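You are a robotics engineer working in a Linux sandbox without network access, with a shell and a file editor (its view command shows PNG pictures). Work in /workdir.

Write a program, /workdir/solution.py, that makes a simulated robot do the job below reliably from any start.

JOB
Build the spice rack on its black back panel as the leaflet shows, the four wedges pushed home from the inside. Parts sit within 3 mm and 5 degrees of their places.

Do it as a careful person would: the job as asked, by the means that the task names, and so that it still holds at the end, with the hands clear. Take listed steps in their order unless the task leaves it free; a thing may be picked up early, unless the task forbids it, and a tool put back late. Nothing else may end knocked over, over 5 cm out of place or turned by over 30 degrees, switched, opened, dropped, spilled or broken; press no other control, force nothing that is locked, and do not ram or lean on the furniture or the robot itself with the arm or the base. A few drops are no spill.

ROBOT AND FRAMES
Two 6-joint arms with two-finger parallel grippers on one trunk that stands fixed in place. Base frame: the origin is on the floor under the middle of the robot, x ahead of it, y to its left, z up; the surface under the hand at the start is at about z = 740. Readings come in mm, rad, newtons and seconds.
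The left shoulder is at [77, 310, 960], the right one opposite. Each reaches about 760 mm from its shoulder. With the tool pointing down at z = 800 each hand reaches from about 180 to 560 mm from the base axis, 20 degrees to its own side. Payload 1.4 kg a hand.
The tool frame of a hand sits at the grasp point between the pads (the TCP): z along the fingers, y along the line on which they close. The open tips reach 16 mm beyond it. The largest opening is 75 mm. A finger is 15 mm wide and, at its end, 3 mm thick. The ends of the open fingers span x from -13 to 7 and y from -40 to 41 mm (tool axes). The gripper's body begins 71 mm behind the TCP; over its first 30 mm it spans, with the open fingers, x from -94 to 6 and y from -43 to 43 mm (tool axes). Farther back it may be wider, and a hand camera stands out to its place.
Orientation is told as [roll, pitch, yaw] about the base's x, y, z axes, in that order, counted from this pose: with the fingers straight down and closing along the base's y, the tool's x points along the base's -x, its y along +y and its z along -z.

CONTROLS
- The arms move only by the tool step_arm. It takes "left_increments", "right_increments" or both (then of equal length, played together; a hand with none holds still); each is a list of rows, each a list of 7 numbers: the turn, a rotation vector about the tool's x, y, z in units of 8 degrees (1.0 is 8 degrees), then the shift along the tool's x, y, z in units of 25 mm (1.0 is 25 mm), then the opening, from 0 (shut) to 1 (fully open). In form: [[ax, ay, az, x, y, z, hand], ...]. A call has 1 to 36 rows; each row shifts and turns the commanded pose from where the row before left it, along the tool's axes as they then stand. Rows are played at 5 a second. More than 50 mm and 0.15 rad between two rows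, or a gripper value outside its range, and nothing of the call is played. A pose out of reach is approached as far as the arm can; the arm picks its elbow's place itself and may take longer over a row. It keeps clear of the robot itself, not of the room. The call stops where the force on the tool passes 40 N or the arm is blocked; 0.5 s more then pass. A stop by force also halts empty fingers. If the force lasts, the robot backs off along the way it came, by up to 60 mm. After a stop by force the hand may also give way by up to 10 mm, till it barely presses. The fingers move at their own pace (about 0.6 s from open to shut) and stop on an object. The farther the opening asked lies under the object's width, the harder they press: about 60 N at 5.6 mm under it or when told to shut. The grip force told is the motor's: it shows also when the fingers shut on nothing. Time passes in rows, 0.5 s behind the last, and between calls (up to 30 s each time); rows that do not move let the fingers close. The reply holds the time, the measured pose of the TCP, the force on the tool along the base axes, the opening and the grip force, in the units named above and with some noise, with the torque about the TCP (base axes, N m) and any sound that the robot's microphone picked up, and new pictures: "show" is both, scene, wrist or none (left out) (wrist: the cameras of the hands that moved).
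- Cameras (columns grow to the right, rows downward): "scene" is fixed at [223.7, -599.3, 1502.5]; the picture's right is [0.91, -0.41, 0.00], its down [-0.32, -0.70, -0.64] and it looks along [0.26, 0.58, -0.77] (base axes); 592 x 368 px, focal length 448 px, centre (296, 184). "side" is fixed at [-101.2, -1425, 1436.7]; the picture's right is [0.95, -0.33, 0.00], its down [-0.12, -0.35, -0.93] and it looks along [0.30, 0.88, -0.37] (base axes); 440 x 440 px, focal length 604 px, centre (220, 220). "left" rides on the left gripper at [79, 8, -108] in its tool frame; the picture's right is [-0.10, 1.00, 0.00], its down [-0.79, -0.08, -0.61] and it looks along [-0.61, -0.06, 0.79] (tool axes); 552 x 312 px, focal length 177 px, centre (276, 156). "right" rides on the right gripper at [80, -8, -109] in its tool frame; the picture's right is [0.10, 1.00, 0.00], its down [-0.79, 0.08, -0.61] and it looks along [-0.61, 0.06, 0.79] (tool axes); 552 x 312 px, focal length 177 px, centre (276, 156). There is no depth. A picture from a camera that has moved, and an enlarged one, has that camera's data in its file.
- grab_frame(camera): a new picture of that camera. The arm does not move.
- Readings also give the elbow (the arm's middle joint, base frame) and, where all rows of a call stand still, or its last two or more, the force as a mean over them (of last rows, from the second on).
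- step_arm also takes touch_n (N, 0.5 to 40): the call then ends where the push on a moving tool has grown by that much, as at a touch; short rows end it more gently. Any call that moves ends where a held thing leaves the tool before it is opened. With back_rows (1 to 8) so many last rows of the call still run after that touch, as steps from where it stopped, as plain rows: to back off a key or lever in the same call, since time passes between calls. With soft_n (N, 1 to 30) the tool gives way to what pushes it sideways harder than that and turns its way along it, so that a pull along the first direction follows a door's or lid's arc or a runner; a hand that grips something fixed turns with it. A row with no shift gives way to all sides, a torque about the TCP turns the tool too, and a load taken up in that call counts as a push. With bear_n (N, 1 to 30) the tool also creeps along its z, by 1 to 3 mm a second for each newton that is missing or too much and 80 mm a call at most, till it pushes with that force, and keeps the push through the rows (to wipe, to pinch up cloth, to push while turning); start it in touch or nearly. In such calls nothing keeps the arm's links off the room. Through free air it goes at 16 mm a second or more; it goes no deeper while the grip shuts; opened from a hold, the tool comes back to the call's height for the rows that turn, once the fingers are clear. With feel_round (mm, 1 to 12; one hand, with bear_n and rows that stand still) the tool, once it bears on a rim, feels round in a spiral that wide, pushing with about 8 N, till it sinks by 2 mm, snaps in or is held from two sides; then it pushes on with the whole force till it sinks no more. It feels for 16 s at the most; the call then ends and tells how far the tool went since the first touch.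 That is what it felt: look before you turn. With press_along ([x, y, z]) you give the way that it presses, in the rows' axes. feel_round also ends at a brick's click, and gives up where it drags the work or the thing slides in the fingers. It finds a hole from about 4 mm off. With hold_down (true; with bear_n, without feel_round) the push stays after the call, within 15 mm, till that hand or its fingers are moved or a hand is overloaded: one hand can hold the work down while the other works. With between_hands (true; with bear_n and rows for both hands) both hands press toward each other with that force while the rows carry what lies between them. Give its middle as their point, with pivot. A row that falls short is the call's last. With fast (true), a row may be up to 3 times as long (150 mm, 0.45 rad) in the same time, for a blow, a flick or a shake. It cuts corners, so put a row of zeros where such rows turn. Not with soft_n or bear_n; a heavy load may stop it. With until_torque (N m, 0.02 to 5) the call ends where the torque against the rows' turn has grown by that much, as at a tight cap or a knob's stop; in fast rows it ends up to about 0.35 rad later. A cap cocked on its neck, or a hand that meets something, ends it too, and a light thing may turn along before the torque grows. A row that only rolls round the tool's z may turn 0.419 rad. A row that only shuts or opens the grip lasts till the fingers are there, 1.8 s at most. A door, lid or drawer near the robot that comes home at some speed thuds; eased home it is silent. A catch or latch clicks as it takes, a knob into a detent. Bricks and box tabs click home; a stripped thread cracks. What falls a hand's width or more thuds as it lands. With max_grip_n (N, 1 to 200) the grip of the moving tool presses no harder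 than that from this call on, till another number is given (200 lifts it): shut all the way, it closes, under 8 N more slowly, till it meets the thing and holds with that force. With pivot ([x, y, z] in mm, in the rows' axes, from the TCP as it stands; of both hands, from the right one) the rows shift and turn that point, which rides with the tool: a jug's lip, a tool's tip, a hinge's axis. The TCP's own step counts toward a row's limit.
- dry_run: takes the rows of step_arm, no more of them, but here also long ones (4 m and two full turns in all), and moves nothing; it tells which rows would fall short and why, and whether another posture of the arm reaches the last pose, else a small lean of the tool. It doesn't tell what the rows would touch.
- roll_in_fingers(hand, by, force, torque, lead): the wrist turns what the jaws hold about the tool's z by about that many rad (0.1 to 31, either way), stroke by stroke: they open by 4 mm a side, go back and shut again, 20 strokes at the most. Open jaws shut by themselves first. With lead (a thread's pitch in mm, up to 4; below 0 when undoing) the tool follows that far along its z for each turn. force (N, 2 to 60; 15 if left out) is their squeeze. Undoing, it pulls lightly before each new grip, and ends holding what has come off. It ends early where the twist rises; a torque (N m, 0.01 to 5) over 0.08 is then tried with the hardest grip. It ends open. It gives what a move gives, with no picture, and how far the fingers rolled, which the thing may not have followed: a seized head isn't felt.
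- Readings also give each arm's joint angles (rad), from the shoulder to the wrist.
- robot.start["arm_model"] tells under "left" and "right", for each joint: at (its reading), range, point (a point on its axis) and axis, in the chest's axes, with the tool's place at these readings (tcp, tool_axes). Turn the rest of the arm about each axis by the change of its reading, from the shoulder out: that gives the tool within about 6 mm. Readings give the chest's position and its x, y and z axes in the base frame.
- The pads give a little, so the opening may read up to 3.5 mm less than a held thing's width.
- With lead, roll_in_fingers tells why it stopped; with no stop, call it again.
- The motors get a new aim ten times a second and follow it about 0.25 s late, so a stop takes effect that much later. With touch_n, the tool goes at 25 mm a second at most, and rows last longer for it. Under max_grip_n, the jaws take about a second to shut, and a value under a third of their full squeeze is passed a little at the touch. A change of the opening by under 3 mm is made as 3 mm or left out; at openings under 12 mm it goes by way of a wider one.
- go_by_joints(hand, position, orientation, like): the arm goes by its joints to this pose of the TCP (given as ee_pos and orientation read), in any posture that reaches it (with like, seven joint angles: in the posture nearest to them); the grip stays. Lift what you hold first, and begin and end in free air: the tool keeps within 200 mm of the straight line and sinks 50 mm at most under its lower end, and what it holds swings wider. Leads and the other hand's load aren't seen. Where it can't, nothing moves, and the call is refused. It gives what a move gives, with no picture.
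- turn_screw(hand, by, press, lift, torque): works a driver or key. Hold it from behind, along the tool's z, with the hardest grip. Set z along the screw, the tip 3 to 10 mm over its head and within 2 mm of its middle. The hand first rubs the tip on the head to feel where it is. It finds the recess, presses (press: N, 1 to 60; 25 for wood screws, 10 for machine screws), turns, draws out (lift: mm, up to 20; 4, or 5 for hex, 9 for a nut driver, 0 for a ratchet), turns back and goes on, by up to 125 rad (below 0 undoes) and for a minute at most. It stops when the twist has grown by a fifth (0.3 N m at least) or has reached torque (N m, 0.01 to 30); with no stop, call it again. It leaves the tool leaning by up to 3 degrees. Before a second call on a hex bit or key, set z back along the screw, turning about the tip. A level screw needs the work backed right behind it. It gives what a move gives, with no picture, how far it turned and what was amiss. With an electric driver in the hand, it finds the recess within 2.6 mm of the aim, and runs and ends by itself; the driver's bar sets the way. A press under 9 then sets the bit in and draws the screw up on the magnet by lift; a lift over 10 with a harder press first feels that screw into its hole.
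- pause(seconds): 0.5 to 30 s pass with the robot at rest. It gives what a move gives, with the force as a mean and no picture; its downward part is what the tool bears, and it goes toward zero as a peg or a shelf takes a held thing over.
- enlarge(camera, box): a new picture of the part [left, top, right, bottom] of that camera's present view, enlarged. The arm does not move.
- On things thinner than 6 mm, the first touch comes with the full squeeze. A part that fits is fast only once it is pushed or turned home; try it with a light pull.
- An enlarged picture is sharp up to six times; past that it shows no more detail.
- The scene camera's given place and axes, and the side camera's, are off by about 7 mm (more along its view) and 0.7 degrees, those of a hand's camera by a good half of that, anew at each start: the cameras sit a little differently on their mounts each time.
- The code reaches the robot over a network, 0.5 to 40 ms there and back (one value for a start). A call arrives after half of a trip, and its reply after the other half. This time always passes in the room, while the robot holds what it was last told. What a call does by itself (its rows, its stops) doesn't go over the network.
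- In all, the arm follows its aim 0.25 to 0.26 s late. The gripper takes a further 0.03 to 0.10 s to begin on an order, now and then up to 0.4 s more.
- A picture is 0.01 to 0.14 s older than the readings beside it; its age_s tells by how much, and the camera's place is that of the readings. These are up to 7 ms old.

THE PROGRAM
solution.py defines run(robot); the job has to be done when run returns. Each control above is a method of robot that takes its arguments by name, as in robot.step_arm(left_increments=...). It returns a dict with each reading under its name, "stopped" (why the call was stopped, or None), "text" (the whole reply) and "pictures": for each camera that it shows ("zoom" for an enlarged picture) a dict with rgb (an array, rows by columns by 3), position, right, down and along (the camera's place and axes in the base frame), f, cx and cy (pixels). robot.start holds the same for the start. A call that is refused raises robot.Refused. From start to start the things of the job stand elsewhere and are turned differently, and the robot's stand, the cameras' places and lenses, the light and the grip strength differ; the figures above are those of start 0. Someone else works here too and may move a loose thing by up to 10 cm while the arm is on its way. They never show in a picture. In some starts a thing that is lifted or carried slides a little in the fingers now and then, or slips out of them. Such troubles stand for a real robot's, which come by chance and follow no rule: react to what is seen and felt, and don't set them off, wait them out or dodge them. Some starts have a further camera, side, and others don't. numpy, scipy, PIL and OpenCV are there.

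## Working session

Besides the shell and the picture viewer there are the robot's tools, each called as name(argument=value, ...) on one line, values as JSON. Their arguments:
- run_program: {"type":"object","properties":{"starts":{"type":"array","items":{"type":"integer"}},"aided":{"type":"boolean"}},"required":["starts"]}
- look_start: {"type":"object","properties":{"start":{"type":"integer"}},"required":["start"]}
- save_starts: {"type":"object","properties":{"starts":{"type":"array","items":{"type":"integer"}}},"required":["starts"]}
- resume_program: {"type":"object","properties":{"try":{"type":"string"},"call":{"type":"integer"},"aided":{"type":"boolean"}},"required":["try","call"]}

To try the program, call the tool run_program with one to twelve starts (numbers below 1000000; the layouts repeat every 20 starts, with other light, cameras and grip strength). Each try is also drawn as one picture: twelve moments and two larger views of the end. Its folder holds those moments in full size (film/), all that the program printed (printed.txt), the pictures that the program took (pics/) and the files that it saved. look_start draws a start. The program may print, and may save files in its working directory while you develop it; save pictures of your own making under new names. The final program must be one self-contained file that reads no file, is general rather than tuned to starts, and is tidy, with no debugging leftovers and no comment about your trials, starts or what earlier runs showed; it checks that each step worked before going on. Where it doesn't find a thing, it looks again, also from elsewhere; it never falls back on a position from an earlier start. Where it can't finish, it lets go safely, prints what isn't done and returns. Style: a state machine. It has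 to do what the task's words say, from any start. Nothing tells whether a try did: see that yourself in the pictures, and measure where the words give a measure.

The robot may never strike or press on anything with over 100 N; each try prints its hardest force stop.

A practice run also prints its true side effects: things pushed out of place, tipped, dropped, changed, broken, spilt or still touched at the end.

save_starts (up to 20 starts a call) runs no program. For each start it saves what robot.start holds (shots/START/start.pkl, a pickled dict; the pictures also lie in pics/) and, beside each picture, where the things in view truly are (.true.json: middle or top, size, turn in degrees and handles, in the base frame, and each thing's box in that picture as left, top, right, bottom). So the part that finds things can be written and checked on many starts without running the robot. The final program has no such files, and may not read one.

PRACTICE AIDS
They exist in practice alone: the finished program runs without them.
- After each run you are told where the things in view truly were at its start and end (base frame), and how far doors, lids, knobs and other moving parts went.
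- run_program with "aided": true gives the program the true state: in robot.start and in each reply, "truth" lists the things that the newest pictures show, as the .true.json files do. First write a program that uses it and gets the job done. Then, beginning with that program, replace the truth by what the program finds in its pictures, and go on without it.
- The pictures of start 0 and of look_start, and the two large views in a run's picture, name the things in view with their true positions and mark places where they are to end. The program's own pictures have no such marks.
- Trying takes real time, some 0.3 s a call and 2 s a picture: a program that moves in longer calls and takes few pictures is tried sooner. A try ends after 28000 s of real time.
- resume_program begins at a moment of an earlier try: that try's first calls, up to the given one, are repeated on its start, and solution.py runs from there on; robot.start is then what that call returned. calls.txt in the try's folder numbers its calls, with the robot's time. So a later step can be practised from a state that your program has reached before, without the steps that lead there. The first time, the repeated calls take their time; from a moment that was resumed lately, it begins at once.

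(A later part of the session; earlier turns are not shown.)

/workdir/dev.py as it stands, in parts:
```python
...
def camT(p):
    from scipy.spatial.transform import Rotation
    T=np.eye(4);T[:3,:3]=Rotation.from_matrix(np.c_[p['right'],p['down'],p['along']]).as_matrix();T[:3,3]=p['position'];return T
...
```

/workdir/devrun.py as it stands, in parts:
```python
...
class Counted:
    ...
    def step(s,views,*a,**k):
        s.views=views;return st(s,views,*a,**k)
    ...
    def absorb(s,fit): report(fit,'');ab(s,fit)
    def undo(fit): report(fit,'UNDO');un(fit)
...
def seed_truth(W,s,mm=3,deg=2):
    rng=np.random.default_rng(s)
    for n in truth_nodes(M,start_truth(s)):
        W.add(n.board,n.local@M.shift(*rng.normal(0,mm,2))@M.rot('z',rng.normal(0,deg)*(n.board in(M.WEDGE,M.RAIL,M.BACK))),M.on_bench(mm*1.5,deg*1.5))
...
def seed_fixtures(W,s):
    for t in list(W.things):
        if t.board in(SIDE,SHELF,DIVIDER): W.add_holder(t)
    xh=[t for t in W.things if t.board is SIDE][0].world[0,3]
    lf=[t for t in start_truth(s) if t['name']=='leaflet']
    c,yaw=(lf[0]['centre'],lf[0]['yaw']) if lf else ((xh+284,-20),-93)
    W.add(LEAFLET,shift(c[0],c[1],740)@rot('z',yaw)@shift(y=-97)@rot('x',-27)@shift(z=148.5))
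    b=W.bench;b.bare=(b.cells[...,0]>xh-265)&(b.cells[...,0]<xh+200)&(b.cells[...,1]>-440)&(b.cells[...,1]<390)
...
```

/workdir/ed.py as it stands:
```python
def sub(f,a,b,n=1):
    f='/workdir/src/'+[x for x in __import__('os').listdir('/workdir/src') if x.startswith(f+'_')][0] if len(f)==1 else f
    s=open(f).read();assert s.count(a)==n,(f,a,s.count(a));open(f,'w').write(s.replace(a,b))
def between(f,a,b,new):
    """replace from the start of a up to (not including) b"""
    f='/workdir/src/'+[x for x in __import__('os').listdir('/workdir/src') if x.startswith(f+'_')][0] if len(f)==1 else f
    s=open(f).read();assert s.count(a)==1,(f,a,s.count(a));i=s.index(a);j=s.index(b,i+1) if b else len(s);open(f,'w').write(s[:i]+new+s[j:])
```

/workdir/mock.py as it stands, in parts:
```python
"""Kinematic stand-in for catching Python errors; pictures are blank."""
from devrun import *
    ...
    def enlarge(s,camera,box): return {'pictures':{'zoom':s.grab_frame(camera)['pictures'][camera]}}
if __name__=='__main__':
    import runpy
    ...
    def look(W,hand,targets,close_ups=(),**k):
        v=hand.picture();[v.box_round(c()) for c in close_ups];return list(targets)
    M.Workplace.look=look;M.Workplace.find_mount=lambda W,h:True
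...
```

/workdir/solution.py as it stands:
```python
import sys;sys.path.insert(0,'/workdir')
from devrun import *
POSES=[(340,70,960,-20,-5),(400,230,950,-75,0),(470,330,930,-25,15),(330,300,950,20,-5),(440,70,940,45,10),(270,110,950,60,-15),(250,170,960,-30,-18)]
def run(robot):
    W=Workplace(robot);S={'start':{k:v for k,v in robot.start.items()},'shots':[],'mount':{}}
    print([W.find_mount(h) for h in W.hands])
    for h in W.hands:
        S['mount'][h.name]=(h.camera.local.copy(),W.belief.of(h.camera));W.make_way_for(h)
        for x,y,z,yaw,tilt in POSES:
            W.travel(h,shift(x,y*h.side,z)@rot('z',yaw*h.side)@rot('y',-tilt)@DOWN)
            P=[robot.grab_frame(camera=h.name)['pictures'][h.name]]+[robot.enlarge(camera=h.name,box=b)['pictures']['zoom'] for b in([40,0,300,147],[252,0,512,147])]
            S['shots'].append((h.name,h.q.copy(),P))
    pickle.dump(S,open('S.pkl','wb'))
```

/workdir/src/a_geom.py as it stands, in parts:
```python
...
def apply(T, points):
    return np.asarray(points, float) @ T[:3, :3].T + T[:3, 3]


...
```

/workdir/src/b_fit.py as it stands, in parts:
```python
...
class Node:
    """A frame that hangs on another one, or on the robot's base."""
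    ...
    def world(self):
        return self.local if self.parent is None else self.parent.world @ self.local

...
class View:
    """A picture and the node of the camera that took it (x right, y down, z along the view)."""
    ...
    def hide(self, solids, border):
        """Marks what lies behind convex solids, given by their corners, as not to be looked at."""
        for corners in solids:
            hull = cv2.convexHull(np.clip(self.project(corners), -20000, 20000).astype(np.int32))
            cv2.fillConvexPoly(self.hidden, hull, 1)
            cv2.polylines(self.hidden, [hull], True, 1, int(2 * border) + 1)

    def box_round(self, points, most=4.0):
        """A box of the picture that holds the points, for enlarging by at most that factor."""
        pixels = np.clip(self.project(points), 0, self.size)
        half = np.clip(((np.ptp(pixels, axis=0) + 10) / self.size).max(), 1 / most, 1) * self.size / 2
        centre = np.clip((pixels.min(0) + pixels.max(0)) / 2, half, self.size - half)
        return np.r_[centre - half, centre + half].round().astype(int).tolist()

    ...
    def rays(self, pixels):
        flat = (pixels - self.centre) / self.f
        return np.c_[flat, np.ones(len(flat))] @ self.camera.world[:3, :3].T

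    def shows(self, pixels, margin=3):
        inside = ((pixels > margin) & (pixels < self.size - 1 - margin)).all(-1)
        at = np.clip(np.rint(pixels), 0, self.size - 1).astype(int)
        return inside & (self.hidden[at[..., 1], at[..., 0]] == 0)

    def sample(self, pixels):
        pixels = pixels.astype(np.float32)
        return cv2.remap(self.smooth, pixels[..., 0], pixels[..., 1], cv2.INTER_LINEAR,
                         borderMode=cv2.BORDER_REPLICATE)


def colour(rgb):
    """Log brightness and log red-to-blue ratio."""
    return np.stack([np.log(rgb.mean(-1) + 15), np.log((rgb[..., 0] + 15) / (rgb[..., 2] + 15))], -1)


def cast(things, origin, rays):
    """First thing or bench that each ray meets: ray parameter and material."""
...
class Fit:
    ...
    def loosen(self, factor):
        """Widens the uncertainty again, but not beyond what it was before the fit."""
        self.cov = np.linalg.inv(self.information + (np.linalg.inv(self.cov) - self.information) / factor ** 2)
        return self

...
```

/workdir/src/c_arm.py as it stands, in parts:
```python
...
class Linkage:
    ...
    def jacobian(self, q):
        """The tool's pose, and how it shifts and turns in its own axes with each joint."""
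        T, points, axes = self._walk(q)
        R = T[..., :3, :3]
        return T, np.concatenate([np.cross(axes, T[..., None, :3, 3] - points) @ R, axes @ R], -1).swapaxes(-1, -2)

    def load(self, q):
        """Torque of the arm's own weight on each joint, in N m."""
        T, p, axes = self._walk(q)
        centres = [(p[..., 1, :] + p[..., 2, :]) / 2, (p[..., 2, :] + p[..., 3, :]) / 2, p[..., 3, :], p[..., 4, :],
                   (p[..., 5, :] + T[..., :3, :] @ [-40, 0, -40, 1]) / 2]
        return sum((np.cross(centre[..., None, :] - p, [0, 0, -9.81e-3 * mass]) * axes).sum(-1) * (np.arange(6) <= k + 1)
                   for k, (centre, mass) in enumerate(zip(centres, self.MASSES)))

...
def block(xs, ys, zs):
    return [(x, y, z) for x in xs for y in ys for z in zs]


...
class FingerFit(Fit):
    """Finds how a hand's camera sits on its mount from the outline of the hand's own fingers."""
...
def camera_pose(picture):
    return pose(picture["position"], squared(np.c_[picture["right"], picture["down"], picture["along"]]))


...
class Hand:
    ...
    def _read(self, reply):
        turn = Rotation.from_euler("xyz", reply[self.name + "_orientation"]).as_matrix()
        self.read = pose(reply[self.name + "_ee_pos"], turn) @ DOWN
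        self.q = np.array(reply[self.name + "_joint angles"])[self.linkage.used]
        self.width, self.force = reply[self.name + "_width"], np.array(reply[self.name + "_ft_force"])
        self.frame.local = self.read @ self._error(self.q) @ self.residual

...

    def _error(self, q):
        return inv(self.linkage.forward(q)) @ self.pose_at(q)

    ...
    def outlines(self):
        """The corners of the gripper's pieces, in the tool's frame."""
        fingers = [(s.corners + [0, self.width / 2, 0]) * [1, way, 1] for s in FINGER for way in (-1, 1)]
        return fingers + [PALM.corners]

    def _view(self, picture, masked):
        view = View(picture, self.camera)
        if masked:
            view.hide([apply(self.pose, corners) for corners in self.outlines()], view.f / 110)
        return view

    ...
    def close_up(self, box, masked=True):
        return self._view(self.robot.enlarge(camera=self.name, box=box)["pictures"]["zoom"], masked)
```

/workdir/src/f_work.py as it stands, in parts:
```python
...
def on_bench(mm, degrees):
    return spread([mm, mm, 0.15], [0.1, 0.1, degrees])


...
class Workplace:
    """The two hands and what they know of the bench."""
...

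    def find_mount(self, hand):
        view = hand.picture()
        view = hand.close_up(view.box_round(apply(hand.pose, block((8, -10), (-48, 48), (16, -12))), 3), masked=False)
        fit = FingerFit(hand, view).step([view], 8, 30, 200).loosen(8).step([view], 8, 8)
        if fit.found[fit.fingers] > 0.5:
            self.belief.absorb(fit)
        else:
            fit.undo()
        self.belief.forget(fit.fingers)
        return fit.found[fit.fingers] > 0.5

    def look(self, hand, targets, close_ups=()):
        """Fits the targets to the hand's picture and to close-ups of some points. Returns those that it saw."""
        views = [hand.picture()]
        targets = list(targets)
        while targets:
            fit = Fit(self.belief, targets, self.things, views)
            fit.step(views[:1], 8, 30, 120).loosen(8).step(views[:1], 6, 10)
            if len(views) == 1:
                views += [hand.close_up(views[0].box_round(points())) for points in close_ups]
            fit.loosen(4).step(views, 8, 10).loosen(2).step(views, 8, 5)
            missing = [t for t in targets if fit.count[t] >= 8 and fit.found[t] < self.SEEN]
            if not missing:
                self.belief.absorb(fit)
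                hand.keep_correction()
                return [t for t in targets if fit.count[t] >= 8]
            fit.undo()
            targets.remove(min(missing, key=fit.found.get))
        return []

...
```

View /workdir/v/z.png

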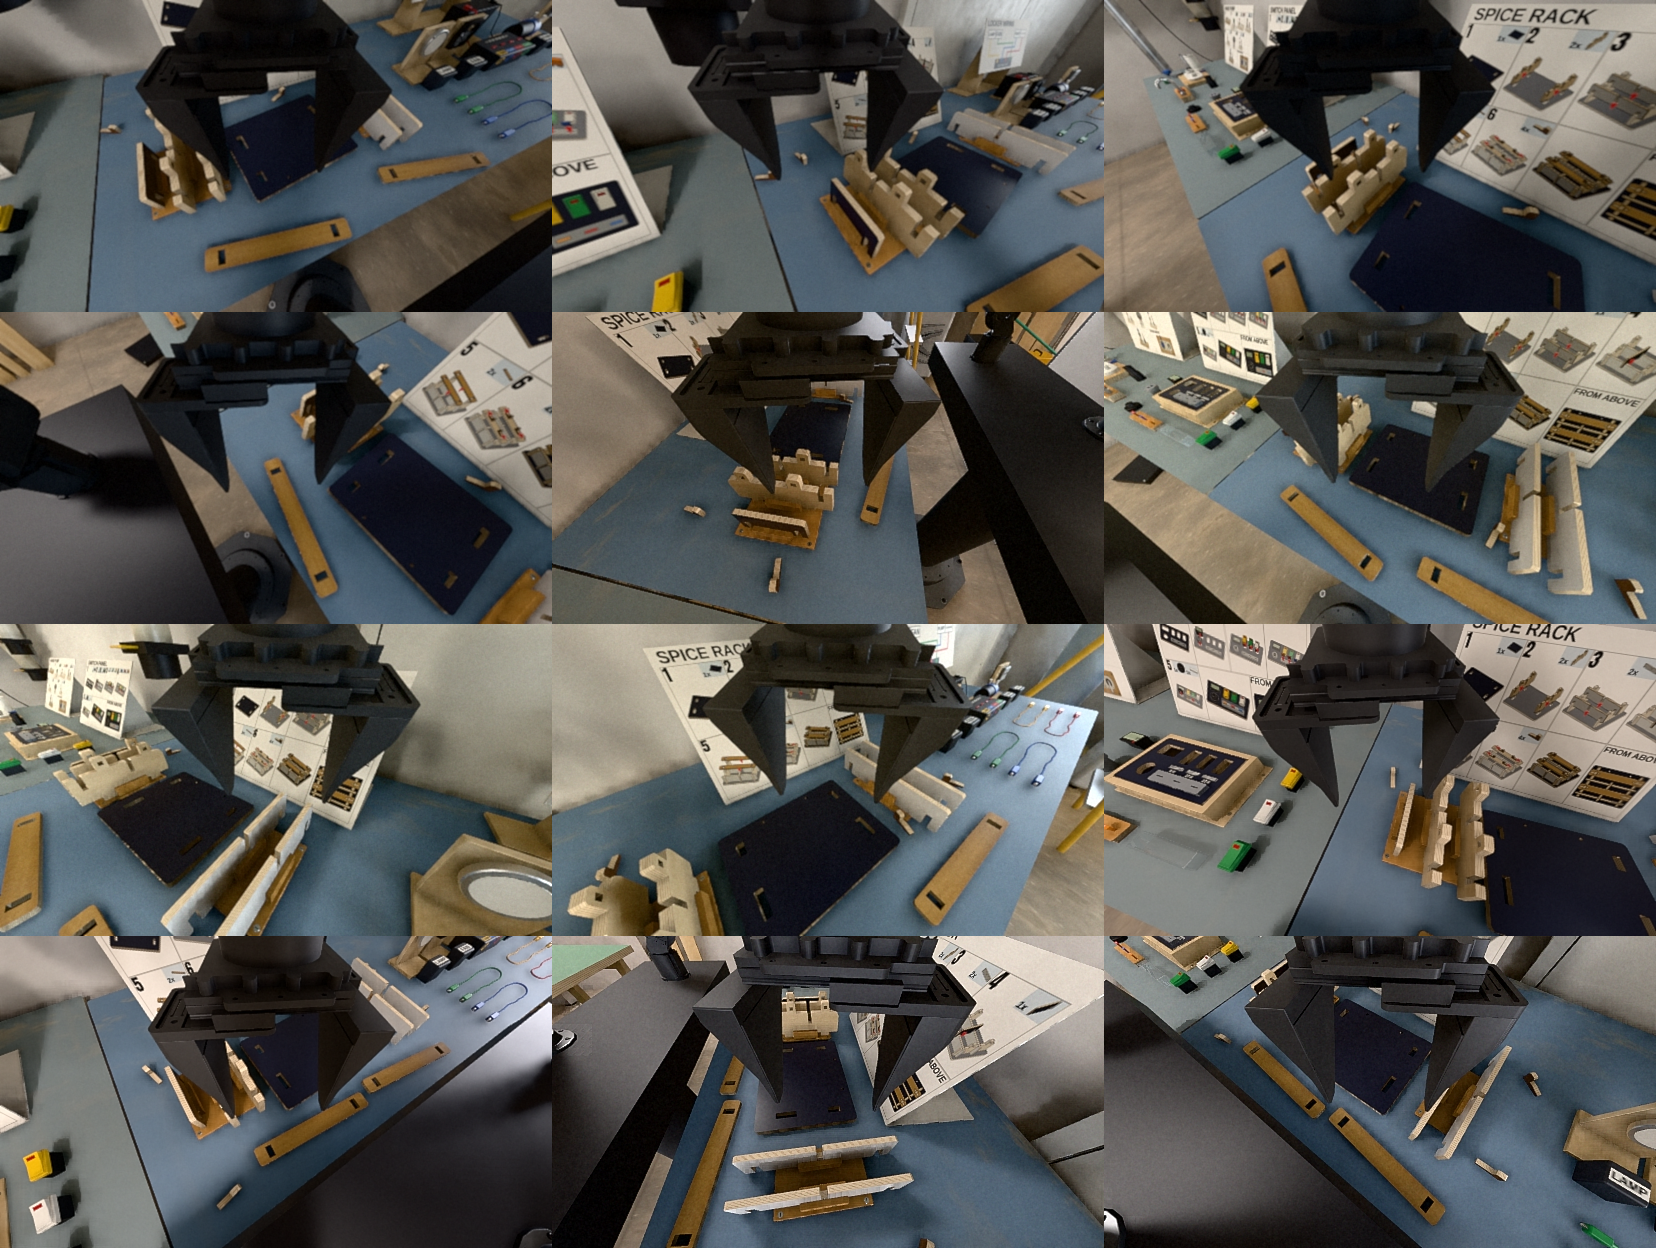

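```bash
cd /workdir && python - <<'E'
from ed import *
between('c','    def _view(self, picture, masked):',None,'''    def shoot(self, boxes=()):
        """A new picture from the hand's camera, and enlarged parts of it."""
        picture = self.robot.grab_frame(camera=self.name)["pictures"][self.name]
        self.read, self.residual = camera_pose(picture) @ inv(self.told_mount), np.eye(4)
        return Shot(self, [picture] + [self.enlarged(box) for box in boxes])

    def enlarged(self, box):
        return self.robot.enlarge(camera=self.name, box=box)["pictures"]["zoom"]


class Shot:
    """Pictures from a hand's camera, with the posture that they were taken in."""

    def __init__(self, hand, pictures):
        self.hand, self.pictures = hand, pictures
        self.q, self.read, self.outlines = hand.q, hand.read, hand.outlines()

    def tool(self):
        return self.read @ self.hand.error_at(self.q)

    def view(self, picture, camera):
        view = View(picture, camera)
        tool = camera.world @ inv(self.hand.camera.local)
        view.hide([apply(tool, corners) for corners in self.outlines], view.f / 110)
        return view

    def views(self):
        """Views from the hand's own camera node, with the hand's frame put where it was, so that a fit corrects it."""
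        hand = self.hand
        hand.frame.local = self.tool()
        gain = hand.linkage.jacobian(self.q)[1]
        hand.belief.put(hand.frame, hand.JITTER, [(hand.offsets, gain), (hand.sag, gain * hand.linkage.load(self.q))])
        return [self.view(picture, hand.camera) for picture in self.pictures]

    def fixed_views(self):
        """Views from a camera node of their own, placed as well as is known now."""
        camera = Node(self.tool() @ self.hand.camera.local)
        return [self.view(picture, camera) for picture in self.pictures]
''')
s=open('src/c_arm.py').read().replace('self._error(','self.error_at(').replace('def _error(','def error_at(')
s=s.replace('''        self.frame.local = self.read @ self.error_at(self.q) @ self.residual

''','''        self.update_pose()

    def update_pose(self):
        self.frame.local = self.read @ self.error_at(self.q) @ self.residual

''')
open('src/c_arm.py','w').write(s)
between('f','    def find_mount','        if fit.found[fit.fingers] > 0.5:','''    def find_mount(self, hand):
        box = hand.shoot().views()[0].box_round(apply(hand.pose, block((8, -10), (-48, 48), (16, -12))), 3)
        view = View(hand.enlarged(box), hand.camera)
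        fit = FingerFit(hand, view).step([view], 8, 30, 200).loosen(8).step([view], 8, 8)
''')
sub('f','        views = [hand.picture()]\n','        shot = hand.shoot()\n        views = shot.views()\n')
sub('f','views += [hand.close_up(views[0].box_round(points())) for points in close_ups]','views += [shot.view(hand.enlarged(views[0].box_round(points())), hand.camera) for points in close_ups]')
sub('mock.py','v=hand.picture()','v=hand.shoot().views()[0]')
E
cat > sv.py <<'E'
"""offline survey data"""
from devrun import *
def pic(f):
    j=json.load(open(f.replace('.png','.json')));j['rgb']=np.array(Image.open(f).convert('RGB'));return j
class Replay:
    def __init__(r,s):
        r.d=glob.glob(f'/workdir/runs/022_start{s}')[0];r.S=pickle.load(open(r.d+'/S.pkl','rb'));r.start=r.S['start'];r.q=sorted(glob.glob(r.d+'/pics/00[1-4]*.png'))
    def grab_frame(r,camera): return {'pictures':{camera:pic(r.q.pop(0))}}
    def enlarge(r,camera,box): return {'pictures':{'zoom':pic(r.q.pop(0))}}
def data(s):
    R=Replay(s);W=Workplace(R);ok=[W.find_mount(h) for h in W.hands];shots=[]
    for n,q,P in R.S['shots']:
        h=W.hands[n=='right'];h.q=q;h.read=camT(P[0])@inv(h.told_mount);shots.append(Shot(h,P))
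    return W,shots,ok
if __name__=='__main__':
  for s in (21,22,24,25,30,38):
    W,shots,ok=data(s);seed_truth(W,s,0,0);back=[t for t in W.things if t.board is BACK][0];W.belief.put(back,on_bench(.1,.1));out=[]
    for k in (0,7,1,8,4,11,6,13,3,10,2,9,5,12):
        v=shots[k].views();fit=Fit(W.belief,[back],W.things,v);fit.step(v[:1],8,40,200).loosen(8).step(v[:1],6,10).loosen(2).step(v,8,6)
        out.append('%.2f/%d'%(fit.found[back],fit.count[back]))
        W.belief.absorb(fit) if fit.found[back]>.45 and fit.count[back]>30 else fit.undo()
    print(s,ok,*out)
    seed_fixtures(W,s);T={}
    for sh in shots:
        v=sh.fixed_views()[0];px=np.indices((138,78)).reshape(2,-1).T*4.+2;px=px[v.shows(px)];r=v.rays(px);o=v.camera.world[:3,3]
        t,m=cast(W.things,o,r);P=o+t.clip(0,5000)[:,None]*r;xh=[t for t in W.things if t.board is SIDE][0].world[0,3]
        ok=(P[:,0]>xh-230)&(P[:,0]<xh+170)&(P[:,1]>-400)&(P[:,1]<340)
        rgb=v.sample(px[None])[0];tone=np.c_[colour(rgb),np.log((rgb[:,1]+15)**2/(rgb[:,0]+15)/(rgb[:,2]+15))/2];ref=np.median(tone[ok&(m==BENCH)],0)
        T.setdefault('ref',[]).append(ref[None])
        for k in range(7): T.setdefault(k,[]).append(tone[ok&(m==k)]-ref)
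    if s in(21,25,30,38):
      for k,n in zip(['ref',*range(7)],'ref bench ply navy birch white oak walnut'.split()):
        x=np.vstack(T[k]);print('   ',n,*np.percentile(x,[5,25,50,75,95],axis=0).T)
E
python sv.py
```

```text
21 [True, True] 0.88/147 0.85/211 0.77/35 0.49/250 0.84/267 0.85/436 0.70/23 0.81/26 0.89/155 0.70/212 0.73/99 0.59/213 0.90/280 0.83/161
    ref [4.45 4.56 4.6  4.68 4.71] [-0.55 -0.54 -0.52 -0.49 -0.47] [0.05 0.05 0.06 0.06 0.07]
    bench [-0.62 -0.16  0.    0.08  0.22] [-0.18 -0.05  0.    0.04  0.33] [-0.03 -0.01  0.    0.02  0.07]
    ply [-0.93 -0.21  0.16  0.43  0.57] [0.15 0.56 0.67 0.73 1.07] [-0.05 -0.02 -0.01  0.01  0.09]
    navy [-1.17 -1.04 -0.98 -0.93 -0.74] [-0.26 -0.17 -0.13 -0.08  0.29] [-0.1  -0.07 -0.06 -0.04  0.01]
    birch [-0.78 -0.42 -0.14  0.02  0.16] [0.69 0.81 0.89 1.1  1.56] [0.   0.04 0.05 0.1  0.26]
    white [-0.37  0.12  0.29  0.4   0.53] [0.37 0.42 0.44 0.52 0.66] [-0.05 -0.04 -0.03 -0.02 -0.  ]
    oak [-0.97 -0.41 -0.08  0.05  0.16] [0.51 1.05 1.22 1.43 1.76] [-0.02  0.06  0.11  0.17  0.29]
    walnut [-1.08 -0.73 -0.32  0.22  0.47] [-0.13  0.51  0.65  0.82  1.49] [-0.07 -0.03 -0.01  0.    0.1 ]
22 [True, True] 0.90/145 0.89/131 0.90/78 0.81/138 0.82/350 0.86/371 0.74/31 0.83/24 0.96/218 0.83/221 0.96/96 0.80/179 0.94/223 0.80/212
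24 [True, True] 0.92/126 0.86/198 0.88/51 0.82/206 0.80/389 0.86/369 0.74/31 0.90/31 0.93/211 0.81/270 0.93/56 0.43/242 0.90/223 0.84/173
25 [True, True] 0.79/184 0.87/167 0.85/41 0.75/178 0.80/344 0.85/366 0.77/26 0.74/31 0.90/252 0.82/287 0.85/103 0.78/233 0.89/318 0.86/228
    ref [4.53 4.56 4.63 4.67 4.72] [-0.38 -0.37 -0.35 -0.31 -0.3 ] [0.02 0.03 0.03 0.03 0.04]
    bench [-0.64 -0.2   0.    0.1   0.24] [-0.16 -0.04  0.    0.03  0.33] [-0.02 -0.01  0.    0.01  0.05]
    ply [-1.09 -0.43  0.06  0.37  0.6 ] [0.05 0.46 0.62 0.7  1.1 ] [-0.11 -0.01  0.01  0.02  0.1 ]
    navy [-1.27 -1.16 -1.09 -1.02 -0.66] [-0.19 -0.09 -0.03  0.02  0.29] [-0.21 -0.19 -0.17 -0.15 -0.03]
    birch [-0.64 -0.21  0.02  0.15  0.29] [0.62 0.72 0.76 0.88 1.44] [0.01 0.04 0.05 0.07 0.22]
    white [-0.43  0.06  0.23  0.36  0.52] [0.27 0.38 0.42 0.51 0.66] [-0.03 -0.02 -0.02 -0.01  0.01]
    oak [-0.93 -0.4  -0.12  0.04  0.2 ] [0.4  1.   1.19 1.39 1.69] [-0.02  0.07  0.13  0.19  0.3 ]
    walnut [-1.13 -0.8  -0.43  0.05  0.46] [0.01 0.53 0.64 0.8  1.13] [-0.07 -0.01  0.    0.01  0.04]
30 [True, True] 0.77/321 0.85/332 0.77/62 0.71/205 0.69/196 0.93/224 0.76/72 0.90/106 0.80/201 0.85/320 0.93/100 0.57/303 0.77/335 0.80/356
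    ref [4.36 4.48 4.59 4.65 4.71] [-0.31 -0.3  -0.28 -0.24 -0.24] [0.01 0.01 0.02 0.02 0.02]
    bench [-0.68 -0.27  0.    0.17  0.36] [-0.2  -0.06  0.    0.03  0.29] [-0.02 -0.01  0.    0.01  0.05]
    ply [-0.85  0.    0.53  0.68  0.83] [0.42 0.56 0.59 0.65 1.02] [-0.02  0.    0.01  0.02  0.1 ]
    navy [-1.18 -1.02 -0.91 -0.78 -0.16] [-0.1  -0.02  0.06  0.16  0.43] [-0.23 -0.2  -0.17 -0.14 -0.05]
    birch [-0.48 -0.15  0.18  0.54  0.68] [0.63 0.68 0.77 0.97 1.38] [0.01 0.03 0.05 0.1  0.23]
    white [-0.54  0.18  0.42  0.59  0.8 ] [0.31 0.39 0.42 0.45 0.84] [-0.03 -0.02 -0.01 -0.01  0.04]
    oak [-0.91 -0.34 -0.14  0.01  0.19] [0.63 1.1  1.32 1.47 1.72] [0.   0.11 0.18 0.23 0.31]
    walnut [-1.21 -0.9  -0.57 -0.1   0.54] [0.29 0.54 0.74 1.21 1.44] [-0.06 -0.02  0.01  0.06  0.12]
38 [True, True] 0.77/173 0.85/223 0.80/41 0.84/273 0.79/272 0.82/380 0.89/27 0.82/28 0.93/156 0.84/240 0.76/83 0.78/278 0.84/325 0.88/161
    ref [4.54 4.63 4.67 4.75 4.79] [-0.3  -0.29 -0.25 -0.19 -0.17] [0.02 0.03 0.04 0.04 0.05]
    bench [-0.66 -0.18  0.    0.1   0.23] [-0.1  -0.03  0.    0.03  0.34] [-0.02 -0.01  0.    0.01  0.06]
    ply [-0.87 -0.12  0.32  0.48  0.61] [0.37 0.57 0.62 0.68 1.01] [-0.02  0.    0.01  0.03  0.11]
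    navy [-1.38 -1.25 -1.19 -1.12 -0.8 ] [-0.04  0.1   0.18  0.27  0.57] [-0.19 -0.15 -0.12 -0.09 -0.01]
    birch [-0.65 -0.26  0.09  0.36  0.49] [0.57 0.62 0.71 1.06 1.45] [0.01 0.02 0.04 0.14 0.27]
    white [-0.36  0.07  0.22  0.34  0.53] [0.26 0.41 0.45 0.5  0.65] [-0.03 -0.02 -0.01 -0.01  0.02]
    oak [-0.87 -0.33 -0.02  0.08  0.24] [0.62 0.98 1.18 1.34 1.73] [-0.    0.08  0.15  0.2   0.33]
    walnut [-1.13 -0.83 -0.57 -0.25  0.17] [0.28 0.6  0.75 1.1  1.47] [-0.03 -0.    0.02  0.05  0.16]
```

```bash
cd /workdir && ls && wc -l src/*
```

```text
__pycache__
dev.py
devrun.py
ed.py
fing.py
fing2.py
geo.py
job0.py
kcal.pkl
kcal.py
kcal2.py
kin.py
lay.py
lib0.py
mock.py
pics
plan_all.py
rect.py
runs
sheet.py
shots
show.py
solution.py
src
start0
sv.py
t1.py
t2.py
t3.py
t4.py
t5.py
v
  202 src/a_geom.py
  291 src/b_fit.py
  298 src/c_arm.py
  193 src/d_plan.py
  171 src/f_work.py
  341 src/g_job.py
 1496 total
```

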